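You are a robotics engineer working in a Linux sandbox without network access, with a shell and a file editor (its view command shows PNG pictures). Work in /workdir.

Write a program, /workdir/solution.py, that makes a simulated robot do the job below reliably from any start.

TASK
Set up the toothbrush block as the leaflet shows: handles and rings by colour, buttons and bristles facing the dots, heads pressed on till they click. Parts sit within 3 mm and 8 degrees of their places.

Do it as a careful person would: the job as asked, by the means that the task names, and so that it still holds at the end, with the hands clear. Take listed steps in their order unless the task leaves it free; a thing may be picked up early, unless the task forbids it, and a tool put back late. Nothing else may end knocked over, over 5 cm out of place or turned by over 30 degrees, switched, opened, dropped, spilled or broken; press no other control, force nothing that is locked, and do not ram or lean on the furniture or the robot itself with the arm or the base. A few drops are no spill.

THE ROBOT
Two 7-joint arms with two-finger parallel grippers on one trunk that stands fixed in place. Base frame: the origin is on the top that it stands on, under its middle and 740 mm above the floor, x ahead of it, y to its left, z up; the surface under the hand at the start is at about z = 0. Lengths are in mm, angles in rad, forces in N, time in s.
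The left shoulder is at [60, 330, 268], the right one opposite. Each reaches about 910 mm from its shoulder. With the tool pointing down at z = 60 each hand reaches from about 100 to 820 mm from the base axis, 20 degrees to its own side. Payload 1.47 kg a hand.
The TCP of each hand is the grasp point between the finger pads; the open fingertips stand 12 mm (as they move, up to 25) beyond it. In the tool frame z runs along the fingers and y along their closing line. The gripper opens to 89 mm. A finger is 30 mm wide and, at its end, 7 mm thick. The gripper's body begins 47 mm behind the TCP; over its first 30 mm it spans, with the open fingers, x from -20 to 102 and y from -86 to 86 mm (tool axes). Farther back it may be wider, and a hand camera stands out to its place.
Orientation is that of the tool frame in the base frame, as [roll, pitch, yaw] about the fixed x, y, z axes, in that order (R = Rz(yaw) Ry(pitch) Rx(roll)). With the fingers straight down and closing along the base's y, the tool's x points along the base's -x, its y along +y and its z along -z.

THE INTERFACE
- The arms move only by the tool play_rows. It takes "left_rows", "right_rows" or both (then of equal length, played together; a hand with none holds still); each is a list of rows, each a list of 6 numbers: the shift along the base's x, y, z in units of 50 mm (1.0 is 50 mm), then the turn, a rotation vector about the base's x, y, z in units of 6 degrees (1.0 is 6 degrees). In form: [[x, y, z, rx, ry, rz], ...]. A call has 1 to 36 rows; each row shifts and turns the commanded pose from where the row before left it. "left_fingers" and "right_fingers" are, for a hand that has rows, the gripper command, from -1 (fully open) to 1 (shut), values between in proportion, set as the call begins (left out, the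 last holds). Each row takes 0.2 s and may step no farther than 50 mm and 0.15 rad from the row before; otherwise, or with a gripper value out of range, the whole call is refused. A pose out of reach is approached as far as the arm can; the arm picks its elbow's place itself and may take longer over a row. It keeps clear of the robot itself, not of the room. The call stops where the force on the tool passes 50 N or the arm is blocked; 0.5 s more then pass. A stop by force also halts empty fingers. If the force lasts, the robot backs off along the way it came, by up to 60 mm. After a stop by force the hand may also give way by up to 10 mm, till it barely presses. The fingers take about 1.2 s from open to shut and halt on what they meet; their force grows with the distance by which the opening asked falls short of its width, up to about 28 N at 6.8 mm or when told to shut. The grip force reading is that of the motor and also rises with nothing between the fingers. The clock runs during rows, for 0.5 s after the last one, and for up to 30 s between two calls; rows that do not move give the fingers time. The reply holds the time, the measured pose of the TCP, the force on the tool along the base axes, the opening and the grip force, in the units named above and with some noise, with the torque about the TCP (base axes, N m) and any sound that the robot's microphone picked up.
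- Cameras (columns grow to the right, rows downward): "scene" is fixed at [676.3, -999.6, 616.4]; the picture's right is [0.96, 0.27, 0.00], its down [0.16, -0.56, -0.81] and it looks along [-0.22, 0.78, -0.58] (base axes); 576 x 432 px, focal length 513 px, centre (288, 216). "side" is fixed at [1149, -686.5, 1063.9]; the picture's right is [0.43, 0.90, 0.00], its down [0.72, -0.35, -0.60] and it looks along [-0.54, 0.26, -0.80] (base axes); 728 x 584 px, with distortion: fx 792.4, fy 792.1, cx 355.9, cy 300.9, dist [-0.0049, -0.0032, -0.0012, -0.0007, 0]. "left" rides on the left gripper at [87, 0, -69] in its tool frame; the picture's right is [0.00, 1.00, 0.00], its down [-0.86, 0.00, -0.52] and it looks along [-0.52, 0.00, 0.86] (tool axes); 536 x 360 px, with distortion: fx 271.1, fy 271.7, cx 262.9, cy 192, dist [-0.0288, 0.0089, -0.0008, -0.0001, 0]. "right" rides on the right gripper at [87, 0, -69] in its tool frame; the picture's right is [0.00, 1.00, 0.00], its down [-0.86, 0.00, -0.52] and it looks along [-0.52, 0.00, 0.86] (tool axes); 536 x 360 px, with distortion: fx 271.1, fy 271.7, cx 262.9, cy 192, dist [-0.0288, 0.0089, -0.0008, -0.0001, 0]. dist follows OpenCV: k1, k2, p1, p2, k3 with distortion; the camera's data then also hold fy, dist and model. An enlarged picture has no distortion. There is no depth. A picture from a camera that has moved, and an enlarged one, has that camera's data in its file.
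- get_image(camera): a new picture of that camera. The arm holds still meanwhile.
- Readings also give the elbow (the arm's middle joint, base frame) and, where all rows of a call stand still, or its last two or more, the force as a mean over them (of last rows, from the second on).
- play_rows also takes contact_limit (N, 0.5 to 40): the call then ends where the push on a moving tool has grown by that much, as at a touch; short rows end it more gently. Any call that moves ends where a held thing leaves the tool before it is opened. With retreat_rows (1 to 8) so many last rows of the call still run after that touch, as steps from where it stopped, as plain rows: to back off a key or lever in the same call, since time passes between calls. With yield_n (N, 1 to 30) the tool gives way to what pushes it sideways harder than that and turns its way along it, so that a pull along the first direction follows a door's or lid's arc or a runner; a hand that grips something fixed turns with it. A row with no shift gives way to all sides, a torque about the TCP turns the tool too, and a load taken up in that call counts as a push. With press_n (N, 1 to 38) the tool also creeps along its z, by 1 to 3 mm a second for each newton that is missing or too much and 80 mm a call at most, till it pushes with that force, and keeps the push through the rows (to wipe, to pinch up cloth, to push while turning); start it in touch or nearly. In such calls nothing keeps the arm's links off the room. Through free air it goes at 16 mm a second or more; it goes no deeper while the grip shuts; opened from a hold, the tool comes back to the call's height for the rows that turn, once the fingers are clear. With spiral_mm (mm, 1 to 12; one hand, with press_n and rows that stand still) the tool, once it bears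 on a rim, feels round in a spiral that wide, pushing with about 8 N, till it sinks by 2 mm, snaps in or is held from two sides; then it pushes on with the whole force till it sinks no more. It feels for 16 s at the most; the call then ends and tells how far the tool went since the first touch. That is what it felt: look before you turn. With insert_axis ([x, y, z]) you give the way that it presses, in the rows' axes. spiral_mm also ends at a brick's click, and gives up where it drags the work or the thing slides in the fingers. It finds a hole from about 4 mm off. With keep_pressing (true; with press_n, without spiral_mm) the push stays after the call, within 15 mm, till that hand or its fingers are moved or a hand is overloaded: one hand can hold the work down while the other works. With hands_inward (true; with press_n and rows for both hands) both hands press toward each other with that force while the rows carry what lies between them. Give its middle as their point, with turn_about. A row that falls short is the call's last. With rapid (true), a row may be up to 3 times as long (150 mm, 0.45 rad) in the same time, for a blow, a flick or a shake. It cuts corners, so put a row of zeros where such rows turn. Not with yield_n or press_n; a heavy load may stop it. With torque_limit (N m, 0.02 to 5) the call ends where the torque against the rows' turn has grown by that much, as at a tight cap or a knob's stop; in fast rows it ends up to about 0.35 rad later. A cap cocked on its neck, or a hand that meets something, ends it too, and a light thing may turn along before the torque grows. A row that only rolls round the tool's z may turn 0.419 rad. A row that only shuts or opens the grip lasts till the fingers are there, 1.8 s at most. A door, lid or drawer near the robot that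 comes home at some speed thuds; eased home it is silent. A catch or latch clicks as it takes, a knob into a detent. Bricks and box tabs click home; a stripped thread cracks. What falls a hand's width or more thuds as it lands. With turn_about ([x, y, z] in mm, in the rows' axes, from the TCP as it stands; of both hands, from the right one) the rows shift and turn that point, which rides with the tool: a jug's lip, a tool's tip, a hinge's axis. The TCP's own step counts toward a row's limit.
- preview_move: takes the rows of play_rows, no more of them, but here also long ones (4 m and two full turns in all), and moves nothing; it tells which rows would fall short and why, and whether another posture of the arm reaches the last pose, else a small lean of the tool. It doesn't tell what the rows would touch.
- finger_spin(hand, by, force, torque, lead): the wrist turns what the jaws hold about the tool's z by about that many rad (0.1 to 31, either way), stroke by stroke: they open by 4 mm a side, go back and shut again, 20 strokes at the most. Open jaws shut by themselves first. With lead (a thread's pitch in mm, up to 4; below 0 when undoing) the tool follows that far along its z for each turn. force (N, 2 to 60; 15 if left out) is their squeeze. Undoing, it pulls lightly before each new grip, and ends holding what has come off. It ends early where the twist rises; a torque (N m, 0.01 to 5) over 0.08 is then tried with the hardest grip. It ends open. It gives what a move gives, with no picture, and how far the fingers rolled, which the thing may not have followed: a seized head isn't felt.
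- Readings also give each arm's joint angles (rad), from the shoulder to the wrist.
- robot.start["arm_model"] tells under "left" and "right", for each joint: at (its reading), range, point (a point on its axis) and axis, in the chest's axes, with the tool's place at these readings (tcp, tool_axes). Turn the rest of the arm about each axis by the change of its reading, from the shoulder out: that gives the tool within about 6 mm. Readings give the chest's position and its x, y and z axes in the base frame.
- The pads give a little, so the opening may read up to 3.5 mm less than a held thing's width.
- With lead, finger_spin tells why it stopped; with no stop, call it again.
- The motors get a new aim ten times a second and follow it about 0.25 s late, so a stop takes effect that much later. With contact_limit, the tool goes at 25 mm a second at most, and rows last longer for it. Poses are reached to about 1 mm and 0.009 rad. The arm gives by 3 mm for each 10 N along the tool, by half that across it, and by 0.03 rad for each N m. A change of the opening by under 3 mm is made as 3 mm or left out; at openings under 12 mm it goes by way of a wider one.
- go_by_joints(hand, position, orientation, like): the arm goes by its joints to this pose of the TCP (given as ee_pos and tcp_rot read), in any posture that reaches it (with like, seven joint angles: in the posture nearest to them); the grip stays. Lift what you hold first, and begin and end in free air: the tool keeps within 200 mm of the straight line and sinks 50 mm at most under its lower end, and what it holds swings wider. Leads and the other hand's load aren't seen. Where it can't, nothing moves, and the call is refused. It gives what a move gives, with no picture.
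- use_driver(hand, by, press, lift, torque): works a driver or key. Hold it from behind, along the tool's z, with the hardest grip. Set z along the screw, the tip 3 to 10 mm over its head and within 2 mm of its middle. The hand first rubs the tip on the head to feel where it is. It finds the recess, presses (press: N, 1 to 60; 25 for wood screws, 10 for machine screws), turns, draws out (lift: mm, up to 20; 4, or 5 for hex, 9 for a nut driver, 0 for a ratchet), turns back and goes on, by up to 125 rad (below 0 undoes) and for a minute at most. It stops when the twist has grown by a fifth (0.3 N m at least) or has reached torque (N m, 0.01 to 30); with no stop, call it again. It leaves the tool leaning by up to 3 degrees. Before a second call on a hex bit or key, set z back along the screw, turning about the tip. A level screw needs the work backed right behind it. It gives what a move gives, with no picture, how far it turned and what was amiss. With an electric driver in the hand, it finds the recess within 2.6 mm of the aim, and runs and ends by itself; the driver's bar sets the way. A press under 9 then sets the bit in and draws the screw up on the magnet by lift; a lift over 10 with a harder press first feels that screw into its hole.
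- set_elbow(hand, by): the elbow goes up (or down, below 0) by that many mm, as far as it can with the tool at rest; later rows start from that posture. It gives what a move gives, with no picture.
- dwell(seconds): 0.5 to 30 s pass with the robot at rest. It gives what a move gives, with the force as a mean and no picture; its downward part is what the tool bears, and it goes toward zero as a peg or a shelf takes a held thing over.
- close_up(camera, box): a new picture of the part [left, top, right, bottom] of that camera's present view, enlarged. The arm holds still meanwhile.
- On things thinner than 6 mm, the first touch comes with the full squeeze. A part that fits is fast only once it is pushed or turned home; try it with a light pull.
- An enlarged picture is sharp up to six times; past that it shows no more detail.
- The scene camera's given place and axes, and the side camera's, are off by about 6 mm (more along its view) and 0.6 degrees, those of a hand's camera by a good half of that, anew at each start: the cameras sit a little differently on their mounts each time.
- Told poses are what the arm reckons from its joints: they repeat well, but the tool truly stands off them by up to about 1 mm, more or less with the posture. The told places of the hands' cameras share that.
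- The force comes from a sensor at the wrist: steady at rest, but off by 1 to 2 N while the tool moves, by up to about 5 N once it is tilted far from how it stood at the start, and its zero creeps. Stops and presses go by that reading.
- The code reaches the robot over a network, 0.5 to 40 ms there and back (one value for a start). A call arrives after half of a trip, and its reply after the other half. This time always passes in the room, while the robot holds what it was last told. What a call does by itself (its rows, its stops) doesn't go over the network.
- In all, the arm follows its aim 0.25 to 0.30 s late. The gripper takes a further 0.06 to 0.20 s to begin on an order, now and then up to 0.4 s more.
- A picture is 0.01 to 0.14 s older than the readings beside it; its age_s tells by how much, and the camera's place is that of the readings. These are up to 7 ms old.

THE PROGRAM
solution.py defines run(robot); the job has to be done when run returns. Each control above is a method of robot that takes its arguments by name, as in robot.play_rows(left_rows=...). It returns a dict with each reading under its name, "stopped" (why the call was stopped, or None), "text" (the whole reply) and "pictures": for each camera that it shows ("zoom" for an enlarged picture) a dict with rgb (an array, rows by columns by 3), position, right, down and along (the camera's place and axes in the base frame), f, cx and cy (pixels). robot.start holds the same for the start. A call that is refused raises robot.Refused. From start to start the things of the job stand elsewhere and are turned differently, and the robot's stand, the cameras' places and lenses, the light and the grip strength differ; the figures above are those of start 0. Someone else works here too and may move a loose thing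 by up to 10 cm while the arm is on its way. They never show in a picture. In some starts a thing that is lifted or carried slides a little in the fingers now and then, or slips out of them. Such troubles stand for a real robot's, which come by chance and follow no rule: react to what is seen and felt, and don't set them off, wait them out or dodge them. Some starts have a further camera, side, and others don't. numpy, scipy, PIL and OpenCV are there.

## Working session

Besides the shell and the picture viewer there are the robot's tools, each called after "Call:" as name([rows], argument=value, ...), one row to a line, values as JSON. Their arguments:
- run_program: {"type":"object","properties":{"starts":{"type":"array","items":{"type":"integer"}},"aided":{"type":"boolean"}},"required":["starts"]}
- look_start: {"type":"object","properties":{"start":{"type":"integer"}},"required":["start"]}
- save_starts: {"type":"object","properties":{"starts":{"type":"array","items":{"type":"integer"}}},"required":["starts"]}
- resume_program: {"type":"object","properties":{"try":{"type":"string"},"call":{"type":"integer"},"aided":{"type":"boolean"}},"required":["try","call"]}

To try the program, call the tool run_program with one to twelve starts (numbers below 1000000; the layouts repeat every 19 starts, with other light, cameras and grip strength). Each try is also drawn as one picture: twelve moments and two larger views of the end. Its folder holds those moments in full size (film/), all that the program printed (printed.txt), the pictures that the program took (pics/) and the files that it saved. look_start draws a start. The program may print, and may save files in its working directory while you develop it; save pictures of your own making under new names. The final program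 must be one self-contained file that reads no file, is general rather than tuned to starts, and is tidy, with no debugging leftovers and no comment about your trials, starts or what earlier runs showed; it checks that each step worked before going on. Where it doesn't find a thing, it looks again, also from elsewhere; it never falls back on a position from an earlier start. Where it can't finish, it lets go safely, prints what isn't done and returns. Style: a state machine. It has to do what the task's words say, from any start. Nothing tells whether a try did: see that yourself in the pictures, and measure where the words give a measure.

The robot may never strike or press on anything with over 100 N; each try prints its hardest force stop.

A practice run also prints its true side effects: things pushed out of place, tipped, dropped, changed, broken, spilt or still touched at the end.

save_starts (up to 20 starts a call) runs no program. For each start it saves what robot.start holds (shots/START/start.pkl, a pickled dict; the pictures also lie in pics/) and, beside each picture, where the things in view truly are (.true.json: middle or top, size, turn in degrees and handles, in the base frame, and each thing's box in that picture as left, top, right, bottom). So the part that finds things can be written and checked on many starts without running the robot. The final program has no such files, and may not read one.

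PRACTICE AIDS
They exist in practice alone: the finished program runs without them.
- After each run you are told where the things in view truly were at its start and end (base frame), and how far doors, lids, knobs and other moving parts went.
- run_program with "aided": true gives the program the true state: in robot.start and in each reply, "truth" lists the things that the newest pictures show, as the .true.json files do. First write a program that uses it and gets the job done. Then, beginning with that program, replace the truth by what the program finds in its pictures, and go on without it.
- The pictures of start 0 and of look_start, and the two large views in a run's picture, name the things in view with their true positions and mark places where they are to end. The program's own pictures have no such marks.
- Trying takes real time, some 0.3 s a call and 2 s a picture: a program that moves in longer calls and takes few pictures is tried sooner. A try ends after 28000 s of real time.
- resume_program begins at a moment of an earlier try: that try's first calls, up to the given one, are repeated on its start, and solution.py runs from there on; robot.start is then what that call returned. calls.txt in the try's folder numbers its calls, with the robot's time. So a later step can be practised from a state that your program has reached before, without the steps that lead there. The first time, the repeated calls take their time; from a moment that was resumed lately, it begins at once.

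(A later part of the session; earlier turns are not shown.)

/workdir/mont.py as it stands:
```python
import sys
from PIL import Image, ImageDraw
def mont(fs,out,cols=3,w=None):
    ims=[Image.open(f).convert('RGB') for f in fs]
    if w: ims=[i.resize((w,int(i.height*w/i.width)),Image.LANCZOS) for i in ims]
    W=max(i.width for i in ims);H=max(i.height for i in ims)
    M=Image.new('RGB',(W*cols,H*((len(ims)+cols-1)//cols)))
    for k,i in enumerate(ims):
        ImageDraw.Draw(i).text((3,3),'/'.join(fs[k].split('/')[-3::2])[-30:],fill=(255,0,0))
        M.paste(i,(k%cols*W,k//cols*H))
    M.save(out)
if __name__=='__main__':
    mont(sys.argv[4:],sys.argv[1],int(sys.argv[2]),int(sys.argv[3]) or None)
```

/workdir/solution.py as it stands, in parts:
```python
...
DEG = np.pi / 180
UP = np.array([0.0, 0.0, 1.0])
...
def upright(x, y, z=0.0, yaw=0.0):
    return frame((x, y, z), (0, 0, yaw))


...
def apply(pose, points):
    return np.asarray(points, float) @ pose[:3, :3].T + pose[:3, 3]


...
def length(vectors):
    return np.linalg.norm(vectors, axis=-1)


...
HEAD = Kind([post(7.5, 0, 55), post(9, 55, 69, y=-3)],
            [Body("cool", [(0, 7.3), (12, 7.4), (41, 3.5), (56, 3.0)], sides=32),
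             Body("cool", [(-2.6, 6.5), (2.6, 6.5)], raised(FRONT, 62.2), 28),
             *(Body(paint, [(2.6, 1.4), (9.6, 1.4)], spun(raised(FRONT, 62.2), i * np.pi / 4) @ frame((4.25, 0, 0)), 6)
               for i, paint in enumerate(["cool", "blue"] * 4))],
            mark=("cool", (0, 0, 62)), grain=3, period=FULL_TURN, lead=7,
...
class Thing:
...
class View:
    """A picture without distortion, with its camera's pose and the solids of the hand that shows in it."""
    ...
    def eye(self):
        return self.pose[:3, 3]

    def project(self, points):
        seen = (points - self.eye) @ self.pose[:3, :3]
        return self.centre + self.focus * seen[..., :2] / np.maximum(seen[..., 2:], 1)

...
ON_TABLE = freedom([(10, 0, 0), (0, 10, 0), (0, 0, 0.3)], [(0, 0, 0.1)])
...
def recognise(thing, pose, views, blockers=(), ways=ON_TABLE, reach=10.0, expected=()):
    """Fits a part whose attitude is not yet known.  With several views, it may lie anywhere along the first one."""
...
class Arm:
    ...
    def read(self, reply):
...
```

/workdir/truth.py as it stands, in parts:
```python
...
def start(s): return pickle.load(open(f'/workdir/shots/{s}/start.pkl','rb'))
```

View /workdir/pics/m.png

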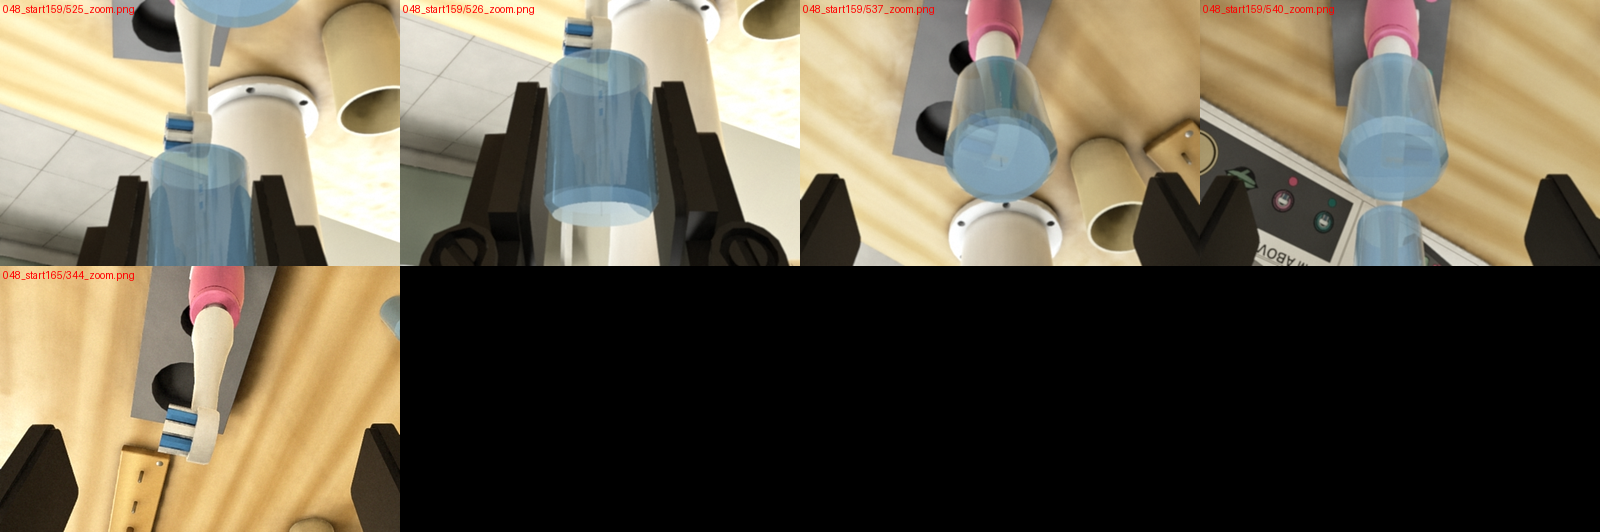

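Call:
run_program(starts=[166,167,168,169,170,171,172,173,174,175,176,177])

```text
start 166: the program ran to its end; ended at 1132 s after 629 calls; force stops 0; side effects: none; picture: runs/049_start166/film.png
truly, at the start (base frame, mm): toothbrush block middle [322.0, -157.0, 15.0], turned -164.0 degrees; teal toothbrush handle middle [275.0, -23.0, 79.0], turned -44.0 degrees; teal marker ring middle [415.0, -467.0, 3.0], turned 106.0 degrees; brush cover middle [523.0, -550.0, 18.0], turned 69.0 degrees; pink toothbrush handle middle [159.0, -4.0, 79.0], turned -45.0 degrees; pink marker ring middle [559.0, -502.0, 13.0], turned -48.0 degrees; brush cover middle [483.0, -249.0, 18.0], turned -171.0 degrees; rinsing beaker middle [548.0, -319.0, 43.0], turned 64.0 degrees; mint toothpaste tube middle [63.0, -219.0, 65.0], turned -154.0 degrees; brush head middle [470.0, -385.0, 44.0], turned -75.0 degrees; brush head middle [506.0, -421.0, 44.0], turned -10.0 degrees; leaflet middle [621.0, -31.0, 133.0], turned -41.0 degrees
truly, at the end (base frame, mm): toothbrush block middle [322.0, -157.0, 15.0], turned -164.0 degrees; teal toothbrush handle middle [416.0, -130.0, 86.0], turned -165.0 degrees; teal marker ring middle [416.0, -129.0, 142.0], turned 140.0 degrees; brush cover middle [356.0, -146.0, 198.0], turned 138.0 degrees; pink toothbrush handle middle [356.0, -146.0, 86.0], turned -163.0 degrees; pink marker ring middle [357.0, -146.0, 142.0], turned 136.0 degrees; brush cover middle [416.0, -129.0, 198.0], turned 125.0 degrees; rinsing beaker middle [236.0, -181.0, 50.0], turned -129.0 degrees; mint toothpaste tube middle [300.0, -163.0, 72.0], turned 15.0 degrees; brush head middle [356.0, -146.0, 179.0], turned -163.0 degrees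; brush head middle [416.0, -129.0, 179.0], turned -164.0 degrees
MEASURE: the pink brush's cover is not where it was expected
The block is set up.

start 167: the program ran to its end; ended at 2613 s after 1192 calls; force stops 0; side effects: none; picture: runs/049_start167/film.png
truly, at the start (base frame, mm): toothbrush block middle [412.0, 294.0, 15.0], turned 125.0 degrees; teal toothbrush handle middle [430.0, 418.0, 79.0], turned -101.0 degrees; teal marker ring middle [88.0, 25.0, 13.0], turned -137.0 degrees; brush cover middle [208.0, 302.0, 18.0], turned -57.0 degrees; pink toothbrush handle middle [440.0, 489.0, 79.0], turned -163.0 degrees; pink marker ring middle [27.0, 109.0, 3.0], turned 75.0 degrees; brush cover middle [149.0, -57.0, 18.0], turned 103.0 degrees; rinsing beaker middle [189.0, -122.0, 43.0], turned 38.0 degrees; mint toothpaste tube middle [611.0, 323.0, 65.0], turned 116.0 degrees; brush head middle [180.0, 96.0, 44.0], turned -165.0 degrees; brush head middle [144.0, 60.0, 44.0], turned -100.0 degrees; leaflet middle [574.0, 18.0, 133.0], turned -122.0 degrees
truly, at the end (base frame, mm): toothbrush block middle [412.0, 294.0, 15.0], turned 125.0 degrees; teal toothbrush handle middle [469.0, 214.0, 86.0], turned 125.0 degrees; teal marker ring middle [469.0, 214.0, 142.0], turned 177.0 degrees; brush cover middle [469.0, 213.0, 198.0], turned 23.0 degrees; pink toothbrush handle middle [433.0, 264.0, 86.0], turned 128.0 degrees; pink marker ring middle [433.0, 265.0, 142.0], turned 77.0 degrees; brush cover middle [433.0, 264.0, 198.0], turned -16.0 degrees; rinsing beaker middle [361.0, 366.0, 50.0], turned -140.0 degrees; mint toothpaste tube middle [399.0, 312.0, 72.0], turned 126.0 degrees; brush head middle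 [434.0, 265.0, 179.0], turned 128.0 degrees; brush head middle [470.0, 214.0, 179.0], turned 127.0 degrees
SURVEY: not found: pink brush's head
PICK: the pink ring is not where it was expected
PLACE: the teal brush's cover is not where it was expected
PLACE: the pink brush's cover is not where it was expected
PICK: the tube is not where it was expected
PICK: the beaker is not where it was expected
The block is set up.

start 168: the program ran to its end; ended at 1081 s after 583 calls; force stops 0; side effects: none; picture: runs/049_start168/film.png
truly, at the start (base frame, mm): toothbrush block middle [428.0, -243.0, 15.0], turned -47.0 degrees; teal toothbrush handle middle [229.0, -249.0, 79.0], turned -48.0 degrees; teal marker ring middle [480.0, -523.0, 3.0], turned -93.0 degrees; brush cover middle [271.0, -345.0, 18.0], turned -2.0 degrees; pink toothbrush handle middle [142.0, -156.0, 79.0], turned -49.0 degrees; pink marker ring middle [709.0, -593.0, 3.0], turned 67.0 degrees; brush cover middle [520.0, -218.0, 18.0], turned -56.0 degrees; rinsing beaker middle [646.0, -432.0, 43.0], turned 24.0 degrees; mint toothpaste tube middle [248.0, -41.0, 65.0], turned -173.0 degrees; brush head middle [505.0, -421.0, 44.0], turned -75.0 degrees; brush head middle [541.0, -457.0, 44.0], turned -10.0 degrees; leaflet middle [670.0, -97.0, 133.0], turned -55.0 degrees
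truly, at the end (base frame, mm): toothbrush block middle [428.0, -243.0, 15.0], turned -47.0 degrees; teal toothbrush handle middle [362.0, -172.0, 86.0], turned -48.0 degrees; teal marker ring middle [362.0, -172.0, 142.0], turned -84.0 degrees; brush cover middle [362.0, -171.0, 198.0], turned -27.0 degrees; pink toothbrush handle middle [404.0, -217.0, 86.0], turned -47.0 degrees; pink marker ring middle [404.0, -217.0, 142.0], turned -130.0 degrees; brush cover middle [404.0, -217.0, 198.0], turned -143.0 degrees; rinsing beaker middle [489.0, -307.0, 50.0], turned 166.0 degrees; mint toothpaste tube middle [443.0, -259.0, 72.0], turned 134.0 degrees; brush head middle [404.0, -218.0, 179.0], turned -47.0 degrees; brush head middle [361.0, -172.0, 179.0], turned -48.0 degrees
PICK: the beaker is not where it was expected
The block is set up.

start 169: the program ran to its end; ended at 1093 s after 600 calls; force stops 0; side effects: none; picture: runs/049_start169/film.png
truly, at the start (base frame, mm): toothbrush block middle [328.0, -269.0, 15.0], turned 29.0 degrees; teal toothbrush handle middle [142.0, -245.0, 79.0], turned -51.0 degrees; teal marker ring middle [446.0, -533.0, 3.0], turned 9.0 degrees; brush cover middle [397.0, -453.0, 18.0], turned -9.0 degrees; pink toothbrush handle middle [174.0, -91.0, 79.0], turned -74.0 degrees; pink marker ring middle [671.0, -509.0, 3.0], turned 47.0 degrees; brush cover middle [647.0, -243.0, 18.0], turned 27.0 degrees; rinsing beaker middle [738.0, -397.0, 43.0], turned -173.0 degrees; mint toothpaste tube middle [92.0, 71.0, 65.0], turned -126.0 degrees; brush head middle [470.0, -456.0, 44.0], turned -75.0 degrees; brush head middle [506.0, -492.0, 44.0], turned -10.0 degrees; leaflet middle [507.0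, -23.0, 133.0], turned -36.0 degrees
truly, at the end (base frame, mm): toothbrush block middle [328.0, -269.0, 15.0], turned 29.0 degrees; teal toothbrush handle middle [243.0, -317.0, 86.0], turned 28.0 degrees; teal marker ring middle [243.0, -317.0, 142.0], turned 137.0 degrees; brush cover middle [243.0, -317.0, 198.0], turned 10.0 degrees; pink toothbrush handle middle [297.0, -287.0, 86.0], turned 29.0 degrees; pink marker ring middle [298.0, -287.0, 142.0], turned 75.0 degrees; brush cover middle [297.0, -287.0, 198.0], turned 106.0 degrees; rinsing beaker middle [405.0, -226.0, 50.0], turned -26.0 degrees; mint toothpaste tube middle [347.0, -259.0, 72.0], turned -150.0 degrees; brush head middle [297.0, -288.0, 179.0], turned 29.0 degrees; brush head middle [243.0, -318.0, 179.0], turned 29.0 degrees
MEASURE: the pink brush's cover is not where it was expected
The block is set up.

start 170: the program ran to its end; ended at 1830 s after 1042 calls; force stops 0; side effects: none; picture: runs/049_start170/film.png
truly, at the start (base frame, mm): toothbrush block middle [290.0, -219.0, 15.0], turned 4.0 degrees; teal toothbrush handle middle [259.0, 21.0, 79.0], turned -6.0 degrees; teal marker ring middle [556.0, -318.0, 3.0], turned -80.0 degrees; brush cover middle [424.0, -503.0, 18.0], turned 169.0 degrees; pink toothbrush handle middle [87.0, -134.0, 79.0], turned -46.0 degrees; pink marker ring middle [655.0, -511.0, 3.0], turned -124.0 degrees; brush cover middle [689.0, -318.0, 18.0], turned 107.0 degrees; rinsing beaker middle [486.0, -609.0, 43.0], turned -170.0 degrees; mint toothpaste tube middle [126.0, 23.0, 65.0], turned 143.0 degrees; brush head middle [434.0, -350.0, 44.0], turned -75.0 degrees; brush head middle [470.0, -386.0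, 44.0], turned -10.0 degrees; leaflet middle [552.0, -84.0, 133.0], turned -44.0 degrees
truly, at the end (base frame, mm): toothbrush block middle [290.0, -219.0, 15.0], turned 4.0 degrees; teal toothbrush handle middle [192.0, -226.0, 86.0], turned 4.0 degrees; teal marker ring middle [192.0, -226.0, 142.0], turned -32.0 degrees; brush cover middle [192.0, -226.0, 198.0], turned -130.0 degrees; pink toothbrush handle middle [254.0, -222.0, 86.0], turned 5.0 degrees; pink marker ring middle [254.0, -221.0, 142.0], turned -80.0 degrees; brush cover middle [254.0, -222.0, 198.0], turned 172.0 degrees; rinsing beaker middle [377.0, -213.0, 50.0], turned -113.0 degrees; mint toothpaste tube middle [311.0, -218.0, 72.0], turned 5.0 degrees; brush head middle [254.0, -223.0, 179.0], turned 6.0 degrees; brush head middle [192.0, -227.0, 179.0], turned 5.0 degrees
PICK: the beaker is not where it was expected
PLACE: the beaker does not go into its seat
PICK: the beaker is not where it was expected
PLACE: the beaker does not go into its seat
PLACE: the beaker does not go into its seat
PLACE: the beaker is not where it was expected
The block is set up.

start 171: the program ran to its end; ended at 1106 s after 610 calls; force stops 0; side effects: none; picture: runs/049_start171/film.png
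truly, at the start (base frame, mm): toothbrush block middle [425.0, -259.0, 15.0], turned -46.0 degrees; teal toothbrush handle middle [275.0, -232.0, 79.0], turned -19.0 degrees; teal marker ring middle [673.0, -488.0, 3.0], turned -168.0 degrees; brush cover middle [617.0, -299.0, 18.0], turned -72.0 degrees; pink toothbrush handle middle [178.0, -194.0, 79.0], turned -92.0 degrees; pink marker ring middle [703.0, -529.0, 3.0], turned 134.0 degrees; brush cover middle [749.0, -458.0, 18.0], turned 25.0 degrees; rinsing beaker middle [318.0, -379.0, 43.0], turned -4.0 degrees; mint toothpaste tube middle [442.0, -113.0, 65.0], turned -166.0 degrees; brush head middle [505.0, -421.0, 44.0], turned -75.0 degrees; brush head middle [541.0, -457.0, 44.0], turned -10.0 degrees; leaflet middle [599.0, -25.0, 133.0], turned -46.0 degrees
truly, at the end (base frame, mm): toothbrush block middle [425.0, -259.0, 15.0], turned -46.0 degrees; teal toothbrush handle middle [357.0, -188.0, 86.0], turned -45.0 degrees; teal marker ring middle [357.0, -188.0, 142.0], turned -102.0 degrees; brush cover middle [357.0, -188.0, 198.0], turned -79.0 degrees; pink toothbrush handle middle [401.0, -233.0, 86.0], turned -47.0 degrees; pink marker ring middle [401.0, -233.0, 142.0], turned 171.0 degrees; brush cover middle [402.0, -233.0, 198.0], turned 10.0 degrees; rinsing beaker middle [487.0, -323.0, 50.0], turned -19.0 degrees; mint toothpaste tube middle [441.0, -275.0, 72.0], turned 134.0 degrees; brush head middle [400.0, -234.0, 179.0], turned -46.0 degrees; brush head middle [356.0, -188.0, 179.0], turned -47.0 degrees
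PICK: the pink ring is not where it was expected
PICK: the beaker is not where it was expected
The block is set up.

start 172: the program ran to its end; ended at 1202 s after 671 calls; force stops 0; side effects: none; picture: runs/049_start172/film.png
truly, at the start (base frame, mm): toothbrush block middle [262.0, 82.0, 15.0], turned -129.0 degrees; teal toothbrush handle middle [165.0, 242.0, 79.0], turned -33.0 degrees; teal marker ring middle [83.0, -179.0, 3.0], turned -155.0 degrees; brush cover middle [390.0, -181.0, 18.0], turned -14.0 degrees; pink toothbrush handle middle [308.0, 378.0, 79.0], turned -91.0 degrees; pink marker ring middle [143.0, -188.0, 3.0], turned 36.0 degrees; brush cover middle [243.0, -425.0, 18.0], turned -105.0 degrees; rinsing beaker middle [310.0, -330.0, 43.0], turned -100.0 degrees; mint toothpaste tube middle [259.0, 316.0, 65.0], turned 90.0 degrees; brush head middle [209.0, -155.0, 44.0], turned -120.0 degrees; brush head middle [209.0, -206.0, 44.0], turned -55.0 degrees; leaflet middle [558.0, 59.0, 133.0], turned -92.0 degrees
truly, at the end (base frame, mm): toothbrush block middle [262.0, 82.0, 15.0], turned -129.0 degrees; teal toothbrush handle middle [324.0, 159.0, 86.0], turned -128.0 degrees; teal marker ring middle [323.0, 159.0, 142.0], turned -136.0 degrees; brush cover middle [323.0, 159.0, 198.0], turned -10.0 degrees; pink toothbrush handle middle [285.0, 111.0, 86.0], turned -130.0 degrees; pink marker ring middle [285.0, 110.0, 142.0], turned -25.0 degrees; brush cover middle [285.0, 111.0, 198.0], turned 5.0 degrees; rinsing beaker middle [207.0, 14.0, 50.0], turned 90.0 degrees; mint toothpaste tube middle [248.0, 65.0, 72.0], turned 52.0 degrees; brush head middle [284.0, 111.0, 179.0], turned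 -131.0 degrees; brush head middle [323.0, 160.0, 179.0], turned -129.0 degrees
PICK: the teal ring is not where it was expected
The block is set up.

start 173: the program ran to its end; ended at 1016 s after 582 calls; force stops 0; side effects: none; picture: runs/049_start173/film.png
truly, at the start (base frame, mm): toothbrush block middle [343.0, -193.0, 15.0], turned -180.0 degrees; teal toothbrush handle middle [98.0, -128.0, 79.0], turned -3.0 degrees; teal marker ring middle [532.0, -468.0, 13.0], turned 27.0 degrees; brush cover middle [570.0, -228.0, 18.0], turned 7.0 degrees; pink toothbrush handle middle [109.0, 20.0, 79.0], turned -82.0 degrees; pink marker ring middle [564.0, -369.0, 3.0], turned -98.0 degrees; brush cover middle [476.0, -497.0, 18.0], turned -110.0 degrees; rinsing beaker middle [321.0, -454.0, 43.0], turned -107.0 degrees; mint toothpaste tube middle [188.0, -106.0, 65.0], turned 91.0 degrees; brush head middle [434.0, -350.0, 44.0], turned -75.0 degrees; brush head middle [470.0, -386.0, 44.0], turned -10.0 degrees; leaflet middle [577.0, 20.0, 133.0], turned -54.0 degrees
truly, at the end (base frame, mm): toothbrush block middle [343.0, -193.0, 15.0], turned -180.0 degrees; teal toothbrush handle middle [442.0, -192.0, 86.0], turned 180.0 degrees; teal marker ring middle [442.0, -192.0, 142.0], turned -9.0 degrees; brush cover middle [380.0, -193.0, 198.0], turned 27.0 degrees; pink toothbrush handle middle [380.0, -193.0, 86.0], turned 179.0 degrees; pink marker ring middle [380.0, -192.0, 142.0], turned -79.0 degrees; brush cover middle [442.0, -192.0, 198.0], turned -48.0 degrees; rinsing beaker middle [255.0, -193.0, 50.0], turned 83.0 degrees; mint toothpaste tube middle [322.0, -193.0, 72.0], turned -179.0 degrees; brush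 head middle [380.0, -192.0, 179.0], turned -179.0 degrees; brush head middle [442.0, -191.0, 179.0], turned -179.0 degrees
PICK: the pink handle is not where it was expected
The block is set up.

start 174: the program ran to its end; ended at 1121 s after 610 calls; force stops 0; side effects: none; picture: runs/049_start174/film.png
truly, at the start (base frame, mm): toothbrush block middle [319.0, 182.0, 15.0], turned -112.0 degrees; teal toothbrush handle middle [193.0, 241.0, 79.0], turned -64.0 degrees; teal marker ring middle [90.0, -165.0, 3.0], turned -118.0 degrees; brush cover middle [435.0, -113.0, 18.0], turned -118.0 degrees; pink toothbrush handle middle [227.0, 396.0, 79.0], turned -112.0 degrees; pink marker ring middle [100.0, -214.0, 3.0], turned 7.0 degrees; brush cover middle [321.0, -311.0, 18.0], turned 176.0 degrees; rinsing beaker middle [157.0, 43.0, 43.0], turned 35.0 degrees; mint toothpaste tube middle [241.0, 455.0, 65.0], turned -104.0 degrees; brush head middle [209.0, -55.0, 44.0], turned -120.0 degrees; brush head middle [209.0, -106.0, 44.0], turned -55.0 degrees; leaflet middle [554.0, 268.0, 133.0], turned -88.0 degrees
truly, at the end (base frame, mm): toothbrush block middle [319.0, 182.0, 15.0], turned -112.0 degrees; teal toothbrush handle middle [357.0, 273.0, 86.0], turned -113.0 degrees; teal marker ring middle [357.0, 273.0, 142.0], turned 172.0 degrees; brush cover middle [357.0, 273.0, 198.0], turned 11.0 degrees; pink toothbrush handle middle [333.0, 216.0, 86.0], turned -113.0 degrees; pink marker ring middle [333.0, 216.0, 142.0], turned -77.0 degrees; brush cover middle [333.0, 215.0, 198.0], turned -128.0 degrees; rinsing beaker middle [286.0, 100.0, 50.0], turned -18.0 degrees; mint toothpaste tube middle [310.0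, 162.0, 72.0], turned 68.0 degrees; brush head middle [332.0, 216.0, 179.0], turned -112.0 degrees; brush head middle [356.0, 273.0, 179.0], turned -112.0 degrees
PICK: the teal brush's cover is not where it was expected
The block is set up.

start 175: the program ran to its end; ended at 901 s after 511 calls; force stops 0; side effects: none; picture: runs/049_start175/film.png
truly, at the start (base frame, mm): toothbrush block middle [348.0, 162.0, 15.0], turned 167.0 degrees; teal toothbrush handle middle [421.0, 325.0, 79.0], turned -98.0 degrees; teal marker ring middle [70.0, 189.0, 3.0], turned 128.0 degrees; brush cover middle [184.0, -7.0, 18.0], turned -149.0 degrees; pink toothbrush handle middle [526.0, 268.0, 79.0], turned -159.0 degrees; pink marker ring middle [121.0, -45.0, 3.0], turned -65.0 degrees; brush cover middle [281.0, -11.0, 18.0], turned 94.0 degrees; rinsing beaker middle [108.0, -129.0, 43.0], turned 15.0 degrees; mint toothpaste tube middle [300.0, 428.0, 65.0], turned 30.0 degrees; brush head middle [180.0, 96.0, 44.0], turned -165.0 degrees; brush head middle [144.0, 60.0, 44.0], turned -100.0 degrees; leaflet middle [555.0, -2.0, 133.0], turned -137.0 degrees
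truly, at the end (base frame, mm): toothbrush block middle [348.0, 162.0, 15.0], turned 167.0 degrees; teal toothbrush handle middle [443.0, 140.0, 86.0], turned 167.0 degrees; teal marker ring middle [444.0, 140.0, 142.0], turned -168.0 degrees; brush cover middle [443.0, 140.0, 198.0], turned -103.0 degrees; pink toothbrush handle middle [382.0, 154.0, 86.0], turned 169.0 degrees; pink marker ring middle [382.0, 154.0, 142.0], turned -115.0 degrees; brush cover middle [382.0, 153.0, 199.0], turned 135.0 degrees; rinsing beaker middle [261.0, 182.0, 50.0], turned -95.0 degrees; mint toothpaste tube middle [326.0, 168.0, 72.0], turned 168.0 degrees; brush head middle [382.0, 155.0, 179.0], turned 169.0 degrees; brush head middle [444.0, 141.0, 179.0], turned 166.0 degrees
The block is set up.

start 176: the program ran to its end; ended at 890 s after 509 calls; force stops 0; side effects: none; picture: runs/049_start176/film.png
truly, at the start (base frame, mm): toothbrush block middle [301.0, -307.0, 15.0], turned 40.0 degrees; teal toothbrush handle middle [159.0, -174.0, 79.0], turned 15.0 degrees; teal marker ring middle [552.0, -552.0, 13.0], turned -130.0 degrees; brush cover middle [338.0, -413.0, 18.0], turned 97.0 degrees; pink toothbrush handle middle [95.0, -132.0, 79.0], turned -83.0 degrees; pink marker ring middle [412.0, -684.0, 3.0], turned 116.0 degrees; brush cover middle [698.0, -366.0, 18.0], turned 32.0 degrees; rinsing beaker middle [577.0, -690.0, 43.0], turned 63.0 degrees; mint toothpaste tube middle [261.0, -92.0, 65.0], turned -59.0 degrees; brush head middle [470.0, -456.0, 44.0], turned -75.0 degrees; brush head middle [506.0, -492.0, 44.0], turned -10.0 degrees; leaflet middle [532.0, -91.0, 133.0], turned -62.0 degrees
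truly, at the end (base frame, mm): toothbrush block middle [301.0, -307.0, 15.0], turned 40.0 degrees; teal toothbrush handle middle [226.0, -370.0, 86.0], turned 40.0 degrees; teal marker ring middle [226.0, -370.0, 142.0], turned -101.0 degrees; brush cover middle [226.0, -370.0, 198.0], turned 109.0 degrees; pink toothbrush handle middle [273.0, -330.0, 86.0], turned 39.0 degrees; pink marker ring middle [273.0, -329.0, 142.0], turned 164.0 degrees; brush cover middle [273.0, -330.0, 198.0], turned 150.0 degrees; rinsing beaker middle [369.0, -250.0, 50.0], turned 134.0 degrees; mint toothpaste tube middle [318.0, -292.0, 72.0], turned -141.0 degrees; brush head middle [274.0, -330.0, 179.0], turned 40.0 degrees; brush head middle [226.0, -370.0, 179.0], turned 39.0 degrees
The block is set up.

start 177: the program ran to its end; ended at 874 s after 505 calls; force stops 0; side effects: none; picture: runs/049_start177/film.png
truly, at the start (base frame, mm): toothbrush block middle [358.0, -178.0, 15.0], turned -51.0 degrees; teal toothbrush handle middle [134.0, -93.0, 79.0], turned -49.0 degrees; teal marker ring middle [397.0, -438.0, 3.0], turned 35.0 degrees; brush cover middle [640.0, -344.0, 18.0], turned 106.0 degrees; pink toothbrush handle middle [129.0, -184.0, 79.0], turned -67.0 degrees; pink marker ring middle [620.0, -433.0, 3.0], turned -25.0 degrees; brush cover middle [485.0, -172.0, 18.0], turned -156.0 degrees; rinsing beaker middle [552.0, -249.0, 43.0], turned -163.0 degrees; mint toothpaste tube middle [207.0, -41.0, 65.0], turned -68.0 degrees; brush head middle [470.0, -385.0, 44.0], turned -75.0 degrees; brush head middle [506.0, -421.0, 44.0], turned -10.0 degrees; leaflet middle [573.0, 19.0, 133.0], turned -34.0 degrees
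truly, at the end (base frame, mm): toothbrush block middle [358.0, -178.0, 15.0], turned -51.0 degrees; teal toothbrush handle middle [296.0, -100.0, 86.0], turned -53.0 degrees; teal marker ring middle [296.0, -101.0, 142.0], turned 103.0 degrees; brush cover middle [336.0, -150.0, 198.0], turned 84.0 degrees; pink toothbrush handle middle [335.0, -150.0, 86.0], turned -50.0 degrees; pink marker ring middle [335.0, -150.0, 142.0], turned -25.0 degrees; brush cover middle [296.0, -101.0, 198.0], turned -150.0 degrees; rinsing beaker middle [412.0, -247.0, 50.0], turned 135.0 degrees; mint toothpaste tube middle [372.0, -195.0, 72.0], turned 128.0 degrees; brush head middle [296.0, -101.0, 179.0], turned -53.0 degrees; brush head middle [335.0, -150.0, 179.0], turned -51.0 degrees
The block is set up.
```

```bash
cd /workdir && cmp solution.py runs/049_start170/solution.py && cp solution.py solution_049.py && cp -r src src_049; python3 - <<'E'
src=open('t74.py').read(); i=src.index('D={'); j=src.index('for s,t')
D='''D={166:"322 -157 -164|416 -130 -165|416 -129|416 -129 -164|416 -129|356 -146 -163|357 -146|356 -146 -163|356 -146|300 -163 15|236 -181",
167:"412 294 125|469 214 125|469 214|470 214 127|469 213|433 264 128|433 265|434 265 128|433 264|399 312 126|361 366",
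168:"428 -243 -47|362 -172 -48|362 -172|361 -172 -48|362 -171|404 -217 -47|404 -217|404 -218 -47|404 -217|443 -259 134|489 -307",
169:"328 -269 29|243 -317 28|243 -317|243 -318 29|243 -317|297 -287 29|298 -287|297 -288 29|297 -287|347 -259 -150|405 -226",
170:"290 -219 4|192 -226 4|192 -226|192 -227 5|192 -226|254 -222 5|254 -221|254 -223 6|254 -222|311 -218 5|377 -213",
171:"425 -259 -46|357 -188 -45|357 -188|356 -188 -47|357 -188|401 -233 -47|401 -233|400 -234 -46|402 -233|441 -275 134|487 -323",
172:"262 82 -129|324 159 -128|323 159|323 160 -129|323 159|285 111 -130|285 110|284 111 -131|285 111|248 65 52|207 14",
173:"343 -193 -180|442 -192 180|442 -192|442 -191 -179|442 -192|380 -193 179|380 -192|380 -192 -179|380 -193|322 -193 -179|255 -193",
174:"319 182 -112|357 273 -113|357 273|356 273 -112|357 273|333 216 -113|333 216|332 216 -112|333 215|310 162 68|286 100",
175:"348 162 167|443 140 167|444 140|444 141 166|443 140|382 154 169|382 154|382 155 169|382 153|326 168 168|261 182",
176:"301 -307 40|226 -370 40|226 -370|226 -370 39|226 -370|273 -330 39|273 -329|274 -330 40|273 -330|318 -292 -141|369 -250",
177:"358 -178 -51|296 -100 -53|296 -101|296 -101 -53|296 -101|335 -150 -50|335 -150|335 -150 -51|336 -150|372 -195 128|412 -247"}
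'''
exec(src[:i]+D+src[j:])
E
cat > t75.py <<'E'
import re,glob,os,sys
def load(d):
    s=''.join({'play_rows':'.','close_up':'Z','get_image':'W'}.get(l.split()[3],'j') for l in open(d+'/calls.txt'))
    fs=sorted((f for f in glob.glob(d+'/pics/*.png') if '/000_' not in f),key=lambda f:int(os.path.basename(f).split('_')[0]))
    return s,dict(zip([i for i,c in enumerate(s) if c in 'ZW'],fs))
if __name__=='__main__':
  for d in sorted(glob.glob('runs/%s_*'%sys.argv[1])):
    s,P=load(d); print(d[-3:],[(m.start(),m.group()) for m in re.finditer(r'j\.Z(\.Z)?\.{3,14}(j+\.{3,})?j*ZZ?j*Z',s) if 'W' in s[m.end():m.end()+45] and '.Z.Z' not in s[m.end():s.index('W',m.end())]])
E
python3 t75.py 049; python3 -c "
from t75 import *
s,P=load('runs/049_start170')
for i in range(450,len(s),100): print(i,s[i:i+100])"
```

```text
166 worst 1.4 mm, 1 deg
167 worst 1.8 mm, 3 deg
168 worst 1.4 mm, 1 deg
169 worst 1.7 mm, 1 deg
170 worst 1.5 mm, 2 deg
171 worst 2.0 mm, 1 deg
172 worst 2.0 mm, 2 deg
173 worst 2.2 mm, 1 deg
174 worst 1.3 mm, 1 deg
175 worst 1.5 mm, 2 deg
176 worst 1.2 mm, 1 deg
177 worst 1.9 mm, 2 deg
166 []
167 [(464, 'j.Z.Z....jjjZjjjjjjZ'), (865, 'j.Z.Z...........j....ZjjjjjjZ'), (1020, 'j.Z.Z..........jZjjjjjZ'), (1102, 'j.Z.Z..........jjZZjjZ')]
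168 [(449, 'j.Z.Z............jZZjjZ')]
169 []
170 [(499, 'j.Z.Z........jZZjZ'), (670, 'j.Z.Z...........jjZZjZ')]
171 [(190, 'j.Z.Z..........jjZZZ'), (538, 'j.Z.Z....ZjZ')]
172 [(154, 'j.Z.Z....jZjjjjjjZ')]
173 [(83, 'j.Z.Z............jjZjZ')]
174 [(404, 'j.Z.Z....jjZjZ')]
175 []
176 []
177 []
450 jjjZjjZjZj.Z.Z..........jj.ZZ.ZZ........jZjZjjZjZj.Z.Z........jZZjZjZjjWZjjZjZj.Z.Z.........jj.ZZ...
550 ...jZjZjj.Z.Z......jj.ZZ.ZZ.......ZZ.ZZ.......ZZ.......ZZ.......ZZ......ZZ....ZZ.......ZZ....j.ZZ...
650 ...jjZjZjZjZjZjjZjZjj.Z.Z...........jjZZjZjZjjWZZjZjZjj.Z.Z......jj.ZZ.ZZ.......ZZ.ZZ.......ZZ......
750 .ZZ...ZZ.....ZZ.......ZZ.......ZZ........j.ZZ......jjjZjjZjZjZZjjZjZjj.Z.Z........jj.ZZ.ZZ.......ZZ.
850 ZZ..ZZ......ZZ.......ZZ.......ZZ.......ZZ...ZZ........jj.ZZ......jjjZjZjZjZjZjjZjZjj.Z.Z.........jj.
950 .ZZZjjZjWZjZjZj.Z.Z.......j.ZZ......jZjZjj.Z.Z...........jj.ZZ.ZZ........jZjZjZZZjZjZ....jjj
```

View /workdir/runs/049_start170/film.png

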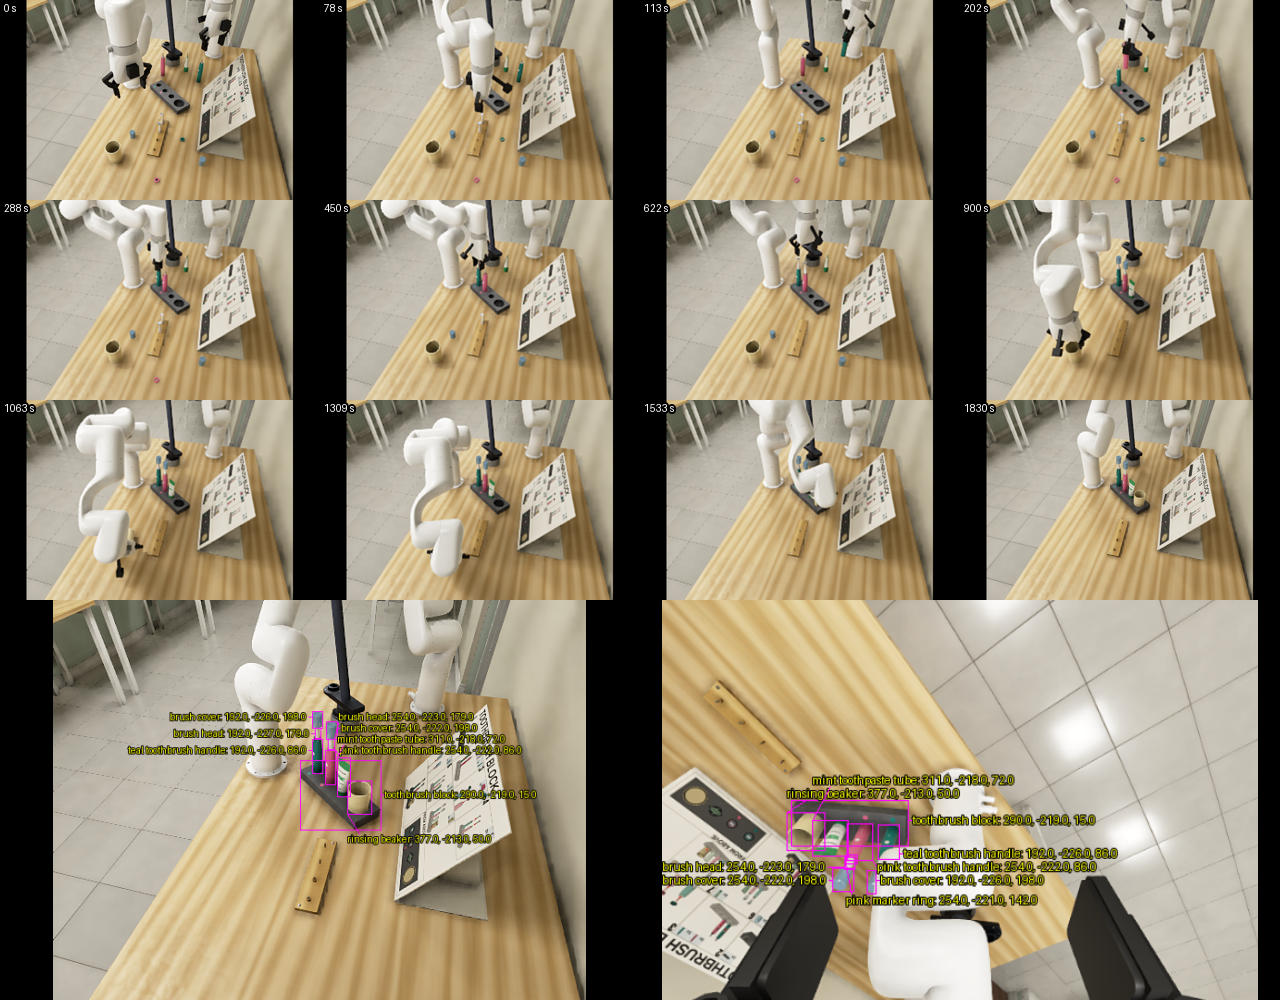

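```bash
cd /workdir && python3 -c "
from t75 import *
from mont import mont
s,P=load('runs/049_start170')
ks=[k for k in P if 500<=k<=504 or 518<=k<=620]+[k for k in P if k>1005][:5]
print(ks); mont([P[k] for k in ks][:36],'pics/m.png',6,300)"
```

```text
[501, 503, 518, 521, 522, 525, 527, 530, 532, 545, 546, 554, 556, 560, 562, 572, 573, 575, 576, 584, 585, 587, 588, 596, 597, 605, 606, 614, 615, 1010, 1011, 1013, 1014, 1024]
```

View /workdir/pics/m.png

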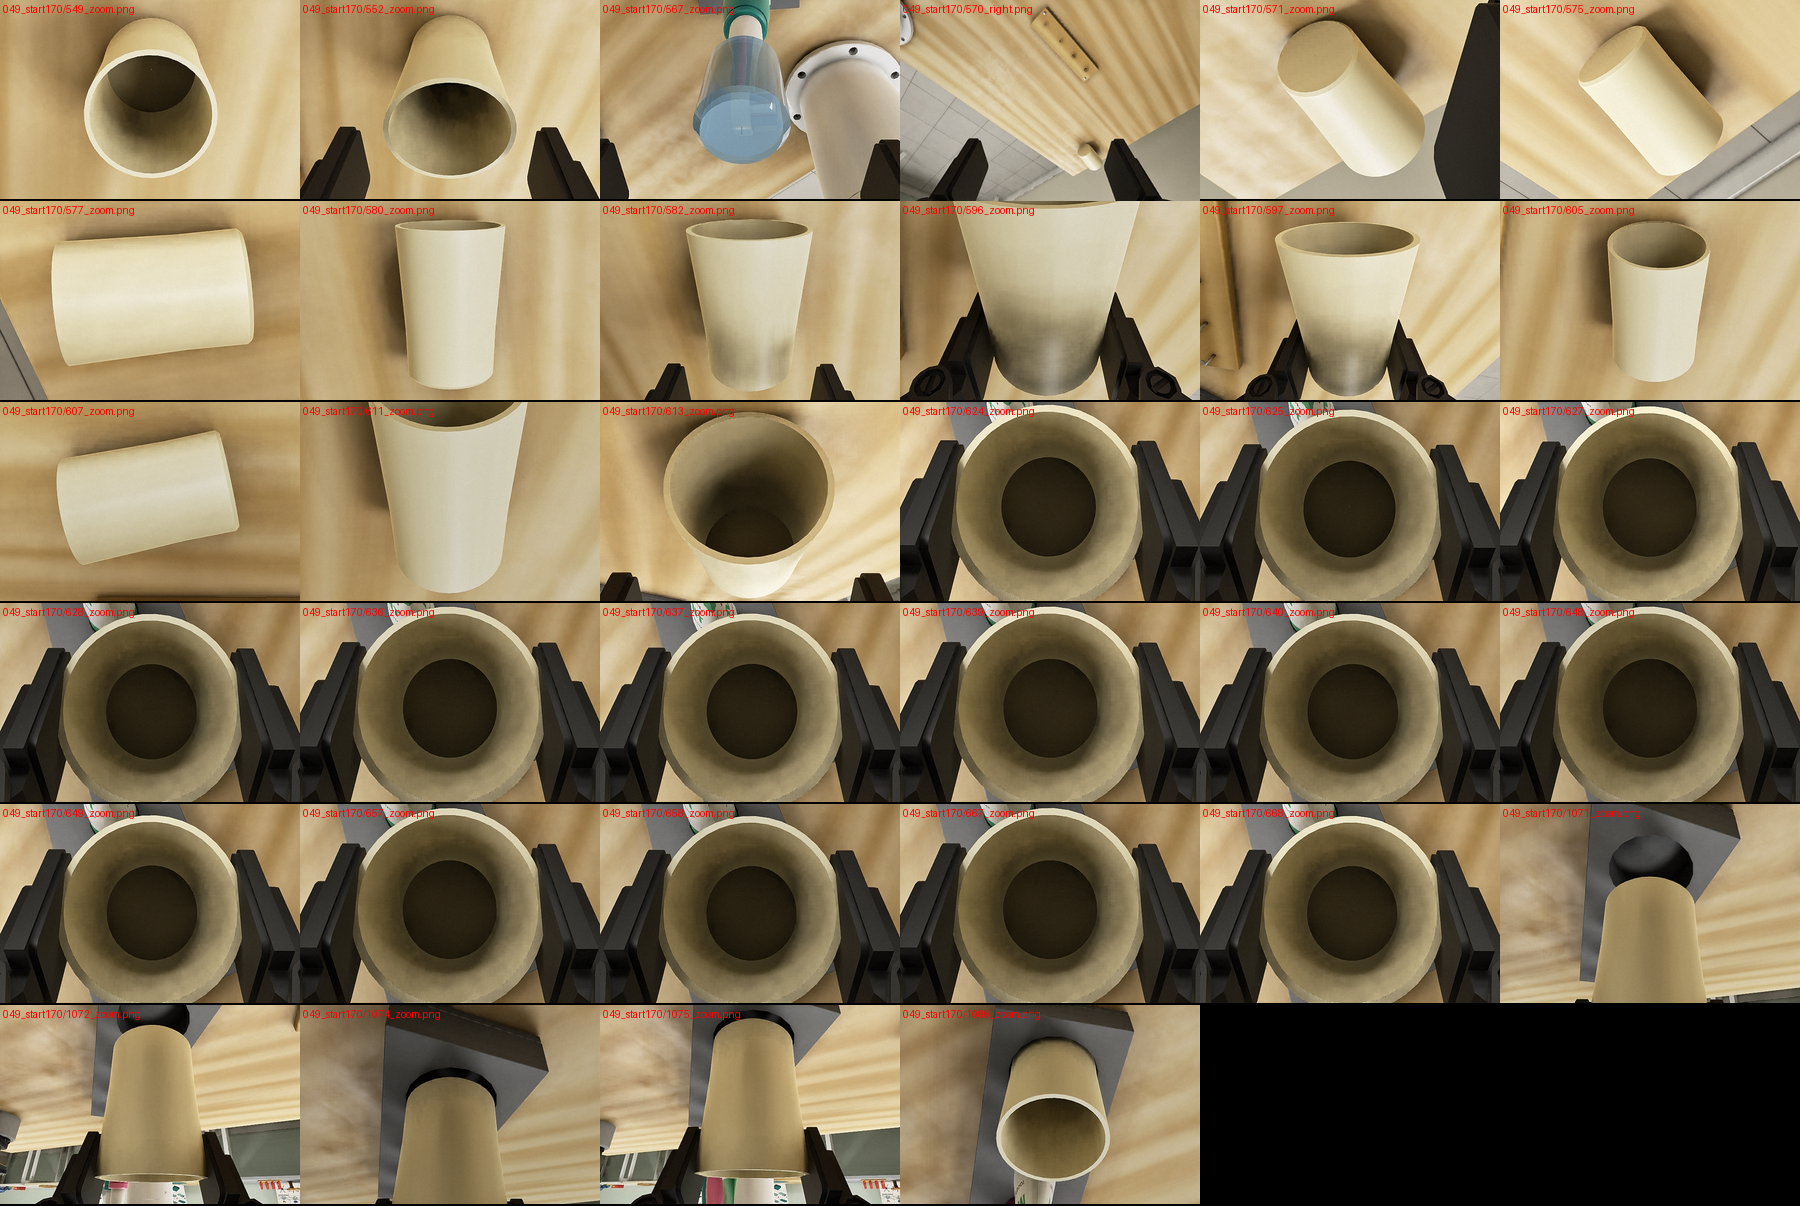

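```bash
cd /workdir && cat > t76.py <<'E'
from t75 import *
from mont import mont
from solution import *
import json
from t75 import load
s,P=load('runs/049_start167')
for i in range(0,420,105): print(i,s[i:i+105])
def V(f):
    p=json.load(open(f[:-3]+'json')); p['rgb']=cv2.imread(f)[...,::-1]; return View(p,np.eye(4),88)
H=[upright(180,96,10,-165*DEG),upright(144,60,10,-100*DEG)]; out=[]
for k,f in P.items():
    if 16<k<400 and s[k]=='Z':
        v=V(f)
        for n,h in enumerate(H):
            px=v.project(apply(h,UP*35))
            if length((px-v.size/2)/v.size[1])<.17:
                r=recognise(Thing('h',HEAD),h,[v],[],ON_TABLE); out.append(f)
                print(k,os.path.basename(f),n,'p%.2f s%.2f sh%.2f'%(r.painted,r.sharp,r.share),v.eye.round())
mont(([f for k,f in P.items() if s[k]=='W' and k>10][:6]+out)[:24],'pics/m.png',6,300)
E
timeout 500 python3 t76.py
```

```text
0 ..WWWWjjjZjZjZjZjWZZZZZZZZZZZZZZjWZZZjjWZZZZZjjjWZZZZZZZZZZZZZZZZZZZZZZZZjjWZZZZZZZZZZZZZZZZjjWZZZZZZZZZZ
105 ZZZZZZZZZZjjjWZZZZZZZZZZZZZZZZZZZZZZjjWZZZZZZZZZZZZZjjWZZZZZZZZZZZZZZZZZZjjjWZZZZZZZZZZZZZZjjWZZZZZZZZZZZ
210 ZjjjjWZZZZZZZZZZZZZZZZZZjWZZZZZZZZZZZjWZZZZZZZZZZZZjjjWZZZZZZZZZZZZZZZZZZZjjjjjWZZZZZZZZZZZZZZZ..jjjZjjZj
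315 ZjZjjZjjZjjZjjZZZjjZZjjWZZZZjWjjjZjZjZj.Z.Z......j.ZZ.ZZ..........jZjZjZjZj.Z.Z......j.ZZ.ZZ..........jZj
26 032_zoom.png 1 p0.70 s0.78 sh1.00 [501. 182. 409.]
27 033_zoom.png 1 p0.70 s0.84 sh1.00 [501. 182. 409.]
30 036_zoom.png 1 p0.70 s0.81 sh1.00 [501. 182. 409.]
76 090_zoom.png 0 p0.75 s0.76 sh1.00 [581. 510. 408.]
80 095_zoom.png 0 p0.74 s0.76 sh1.00 [581. 510. 408.]
85 101_zoom.png 0 p0.75 s0.71 sh1.00 [581. 510. 408.]
86 102_zoom.png 0 p0.75 s0.77 sh1.00 [581. 510. 408.]
88 104_zoom.png 0 p0.75 s0.72 sh1.00 [581. 510. 408.]
100 117_zoom.png 1 p0.67 s0.86 sh1.00 [291.  40. 409.]
111 130_zoom.png 1 p0.67 s0.87 sh1.00 [291.  40. 409.]
281 317_zoom.png 1 p0.79 s0.82 sh1.00 [147.  79. 408.]
313 351_zoom.png 0 p0.56 s0.74 sh1.00 [335.  32. 280.]
329 368_zoom.png 1 p0.80 s0.91 sh1.00 [301. 101. 279.]
341 380_zoom.png 0 p0.70 s0.70 sh1.00 [452.  87. 409.]
```

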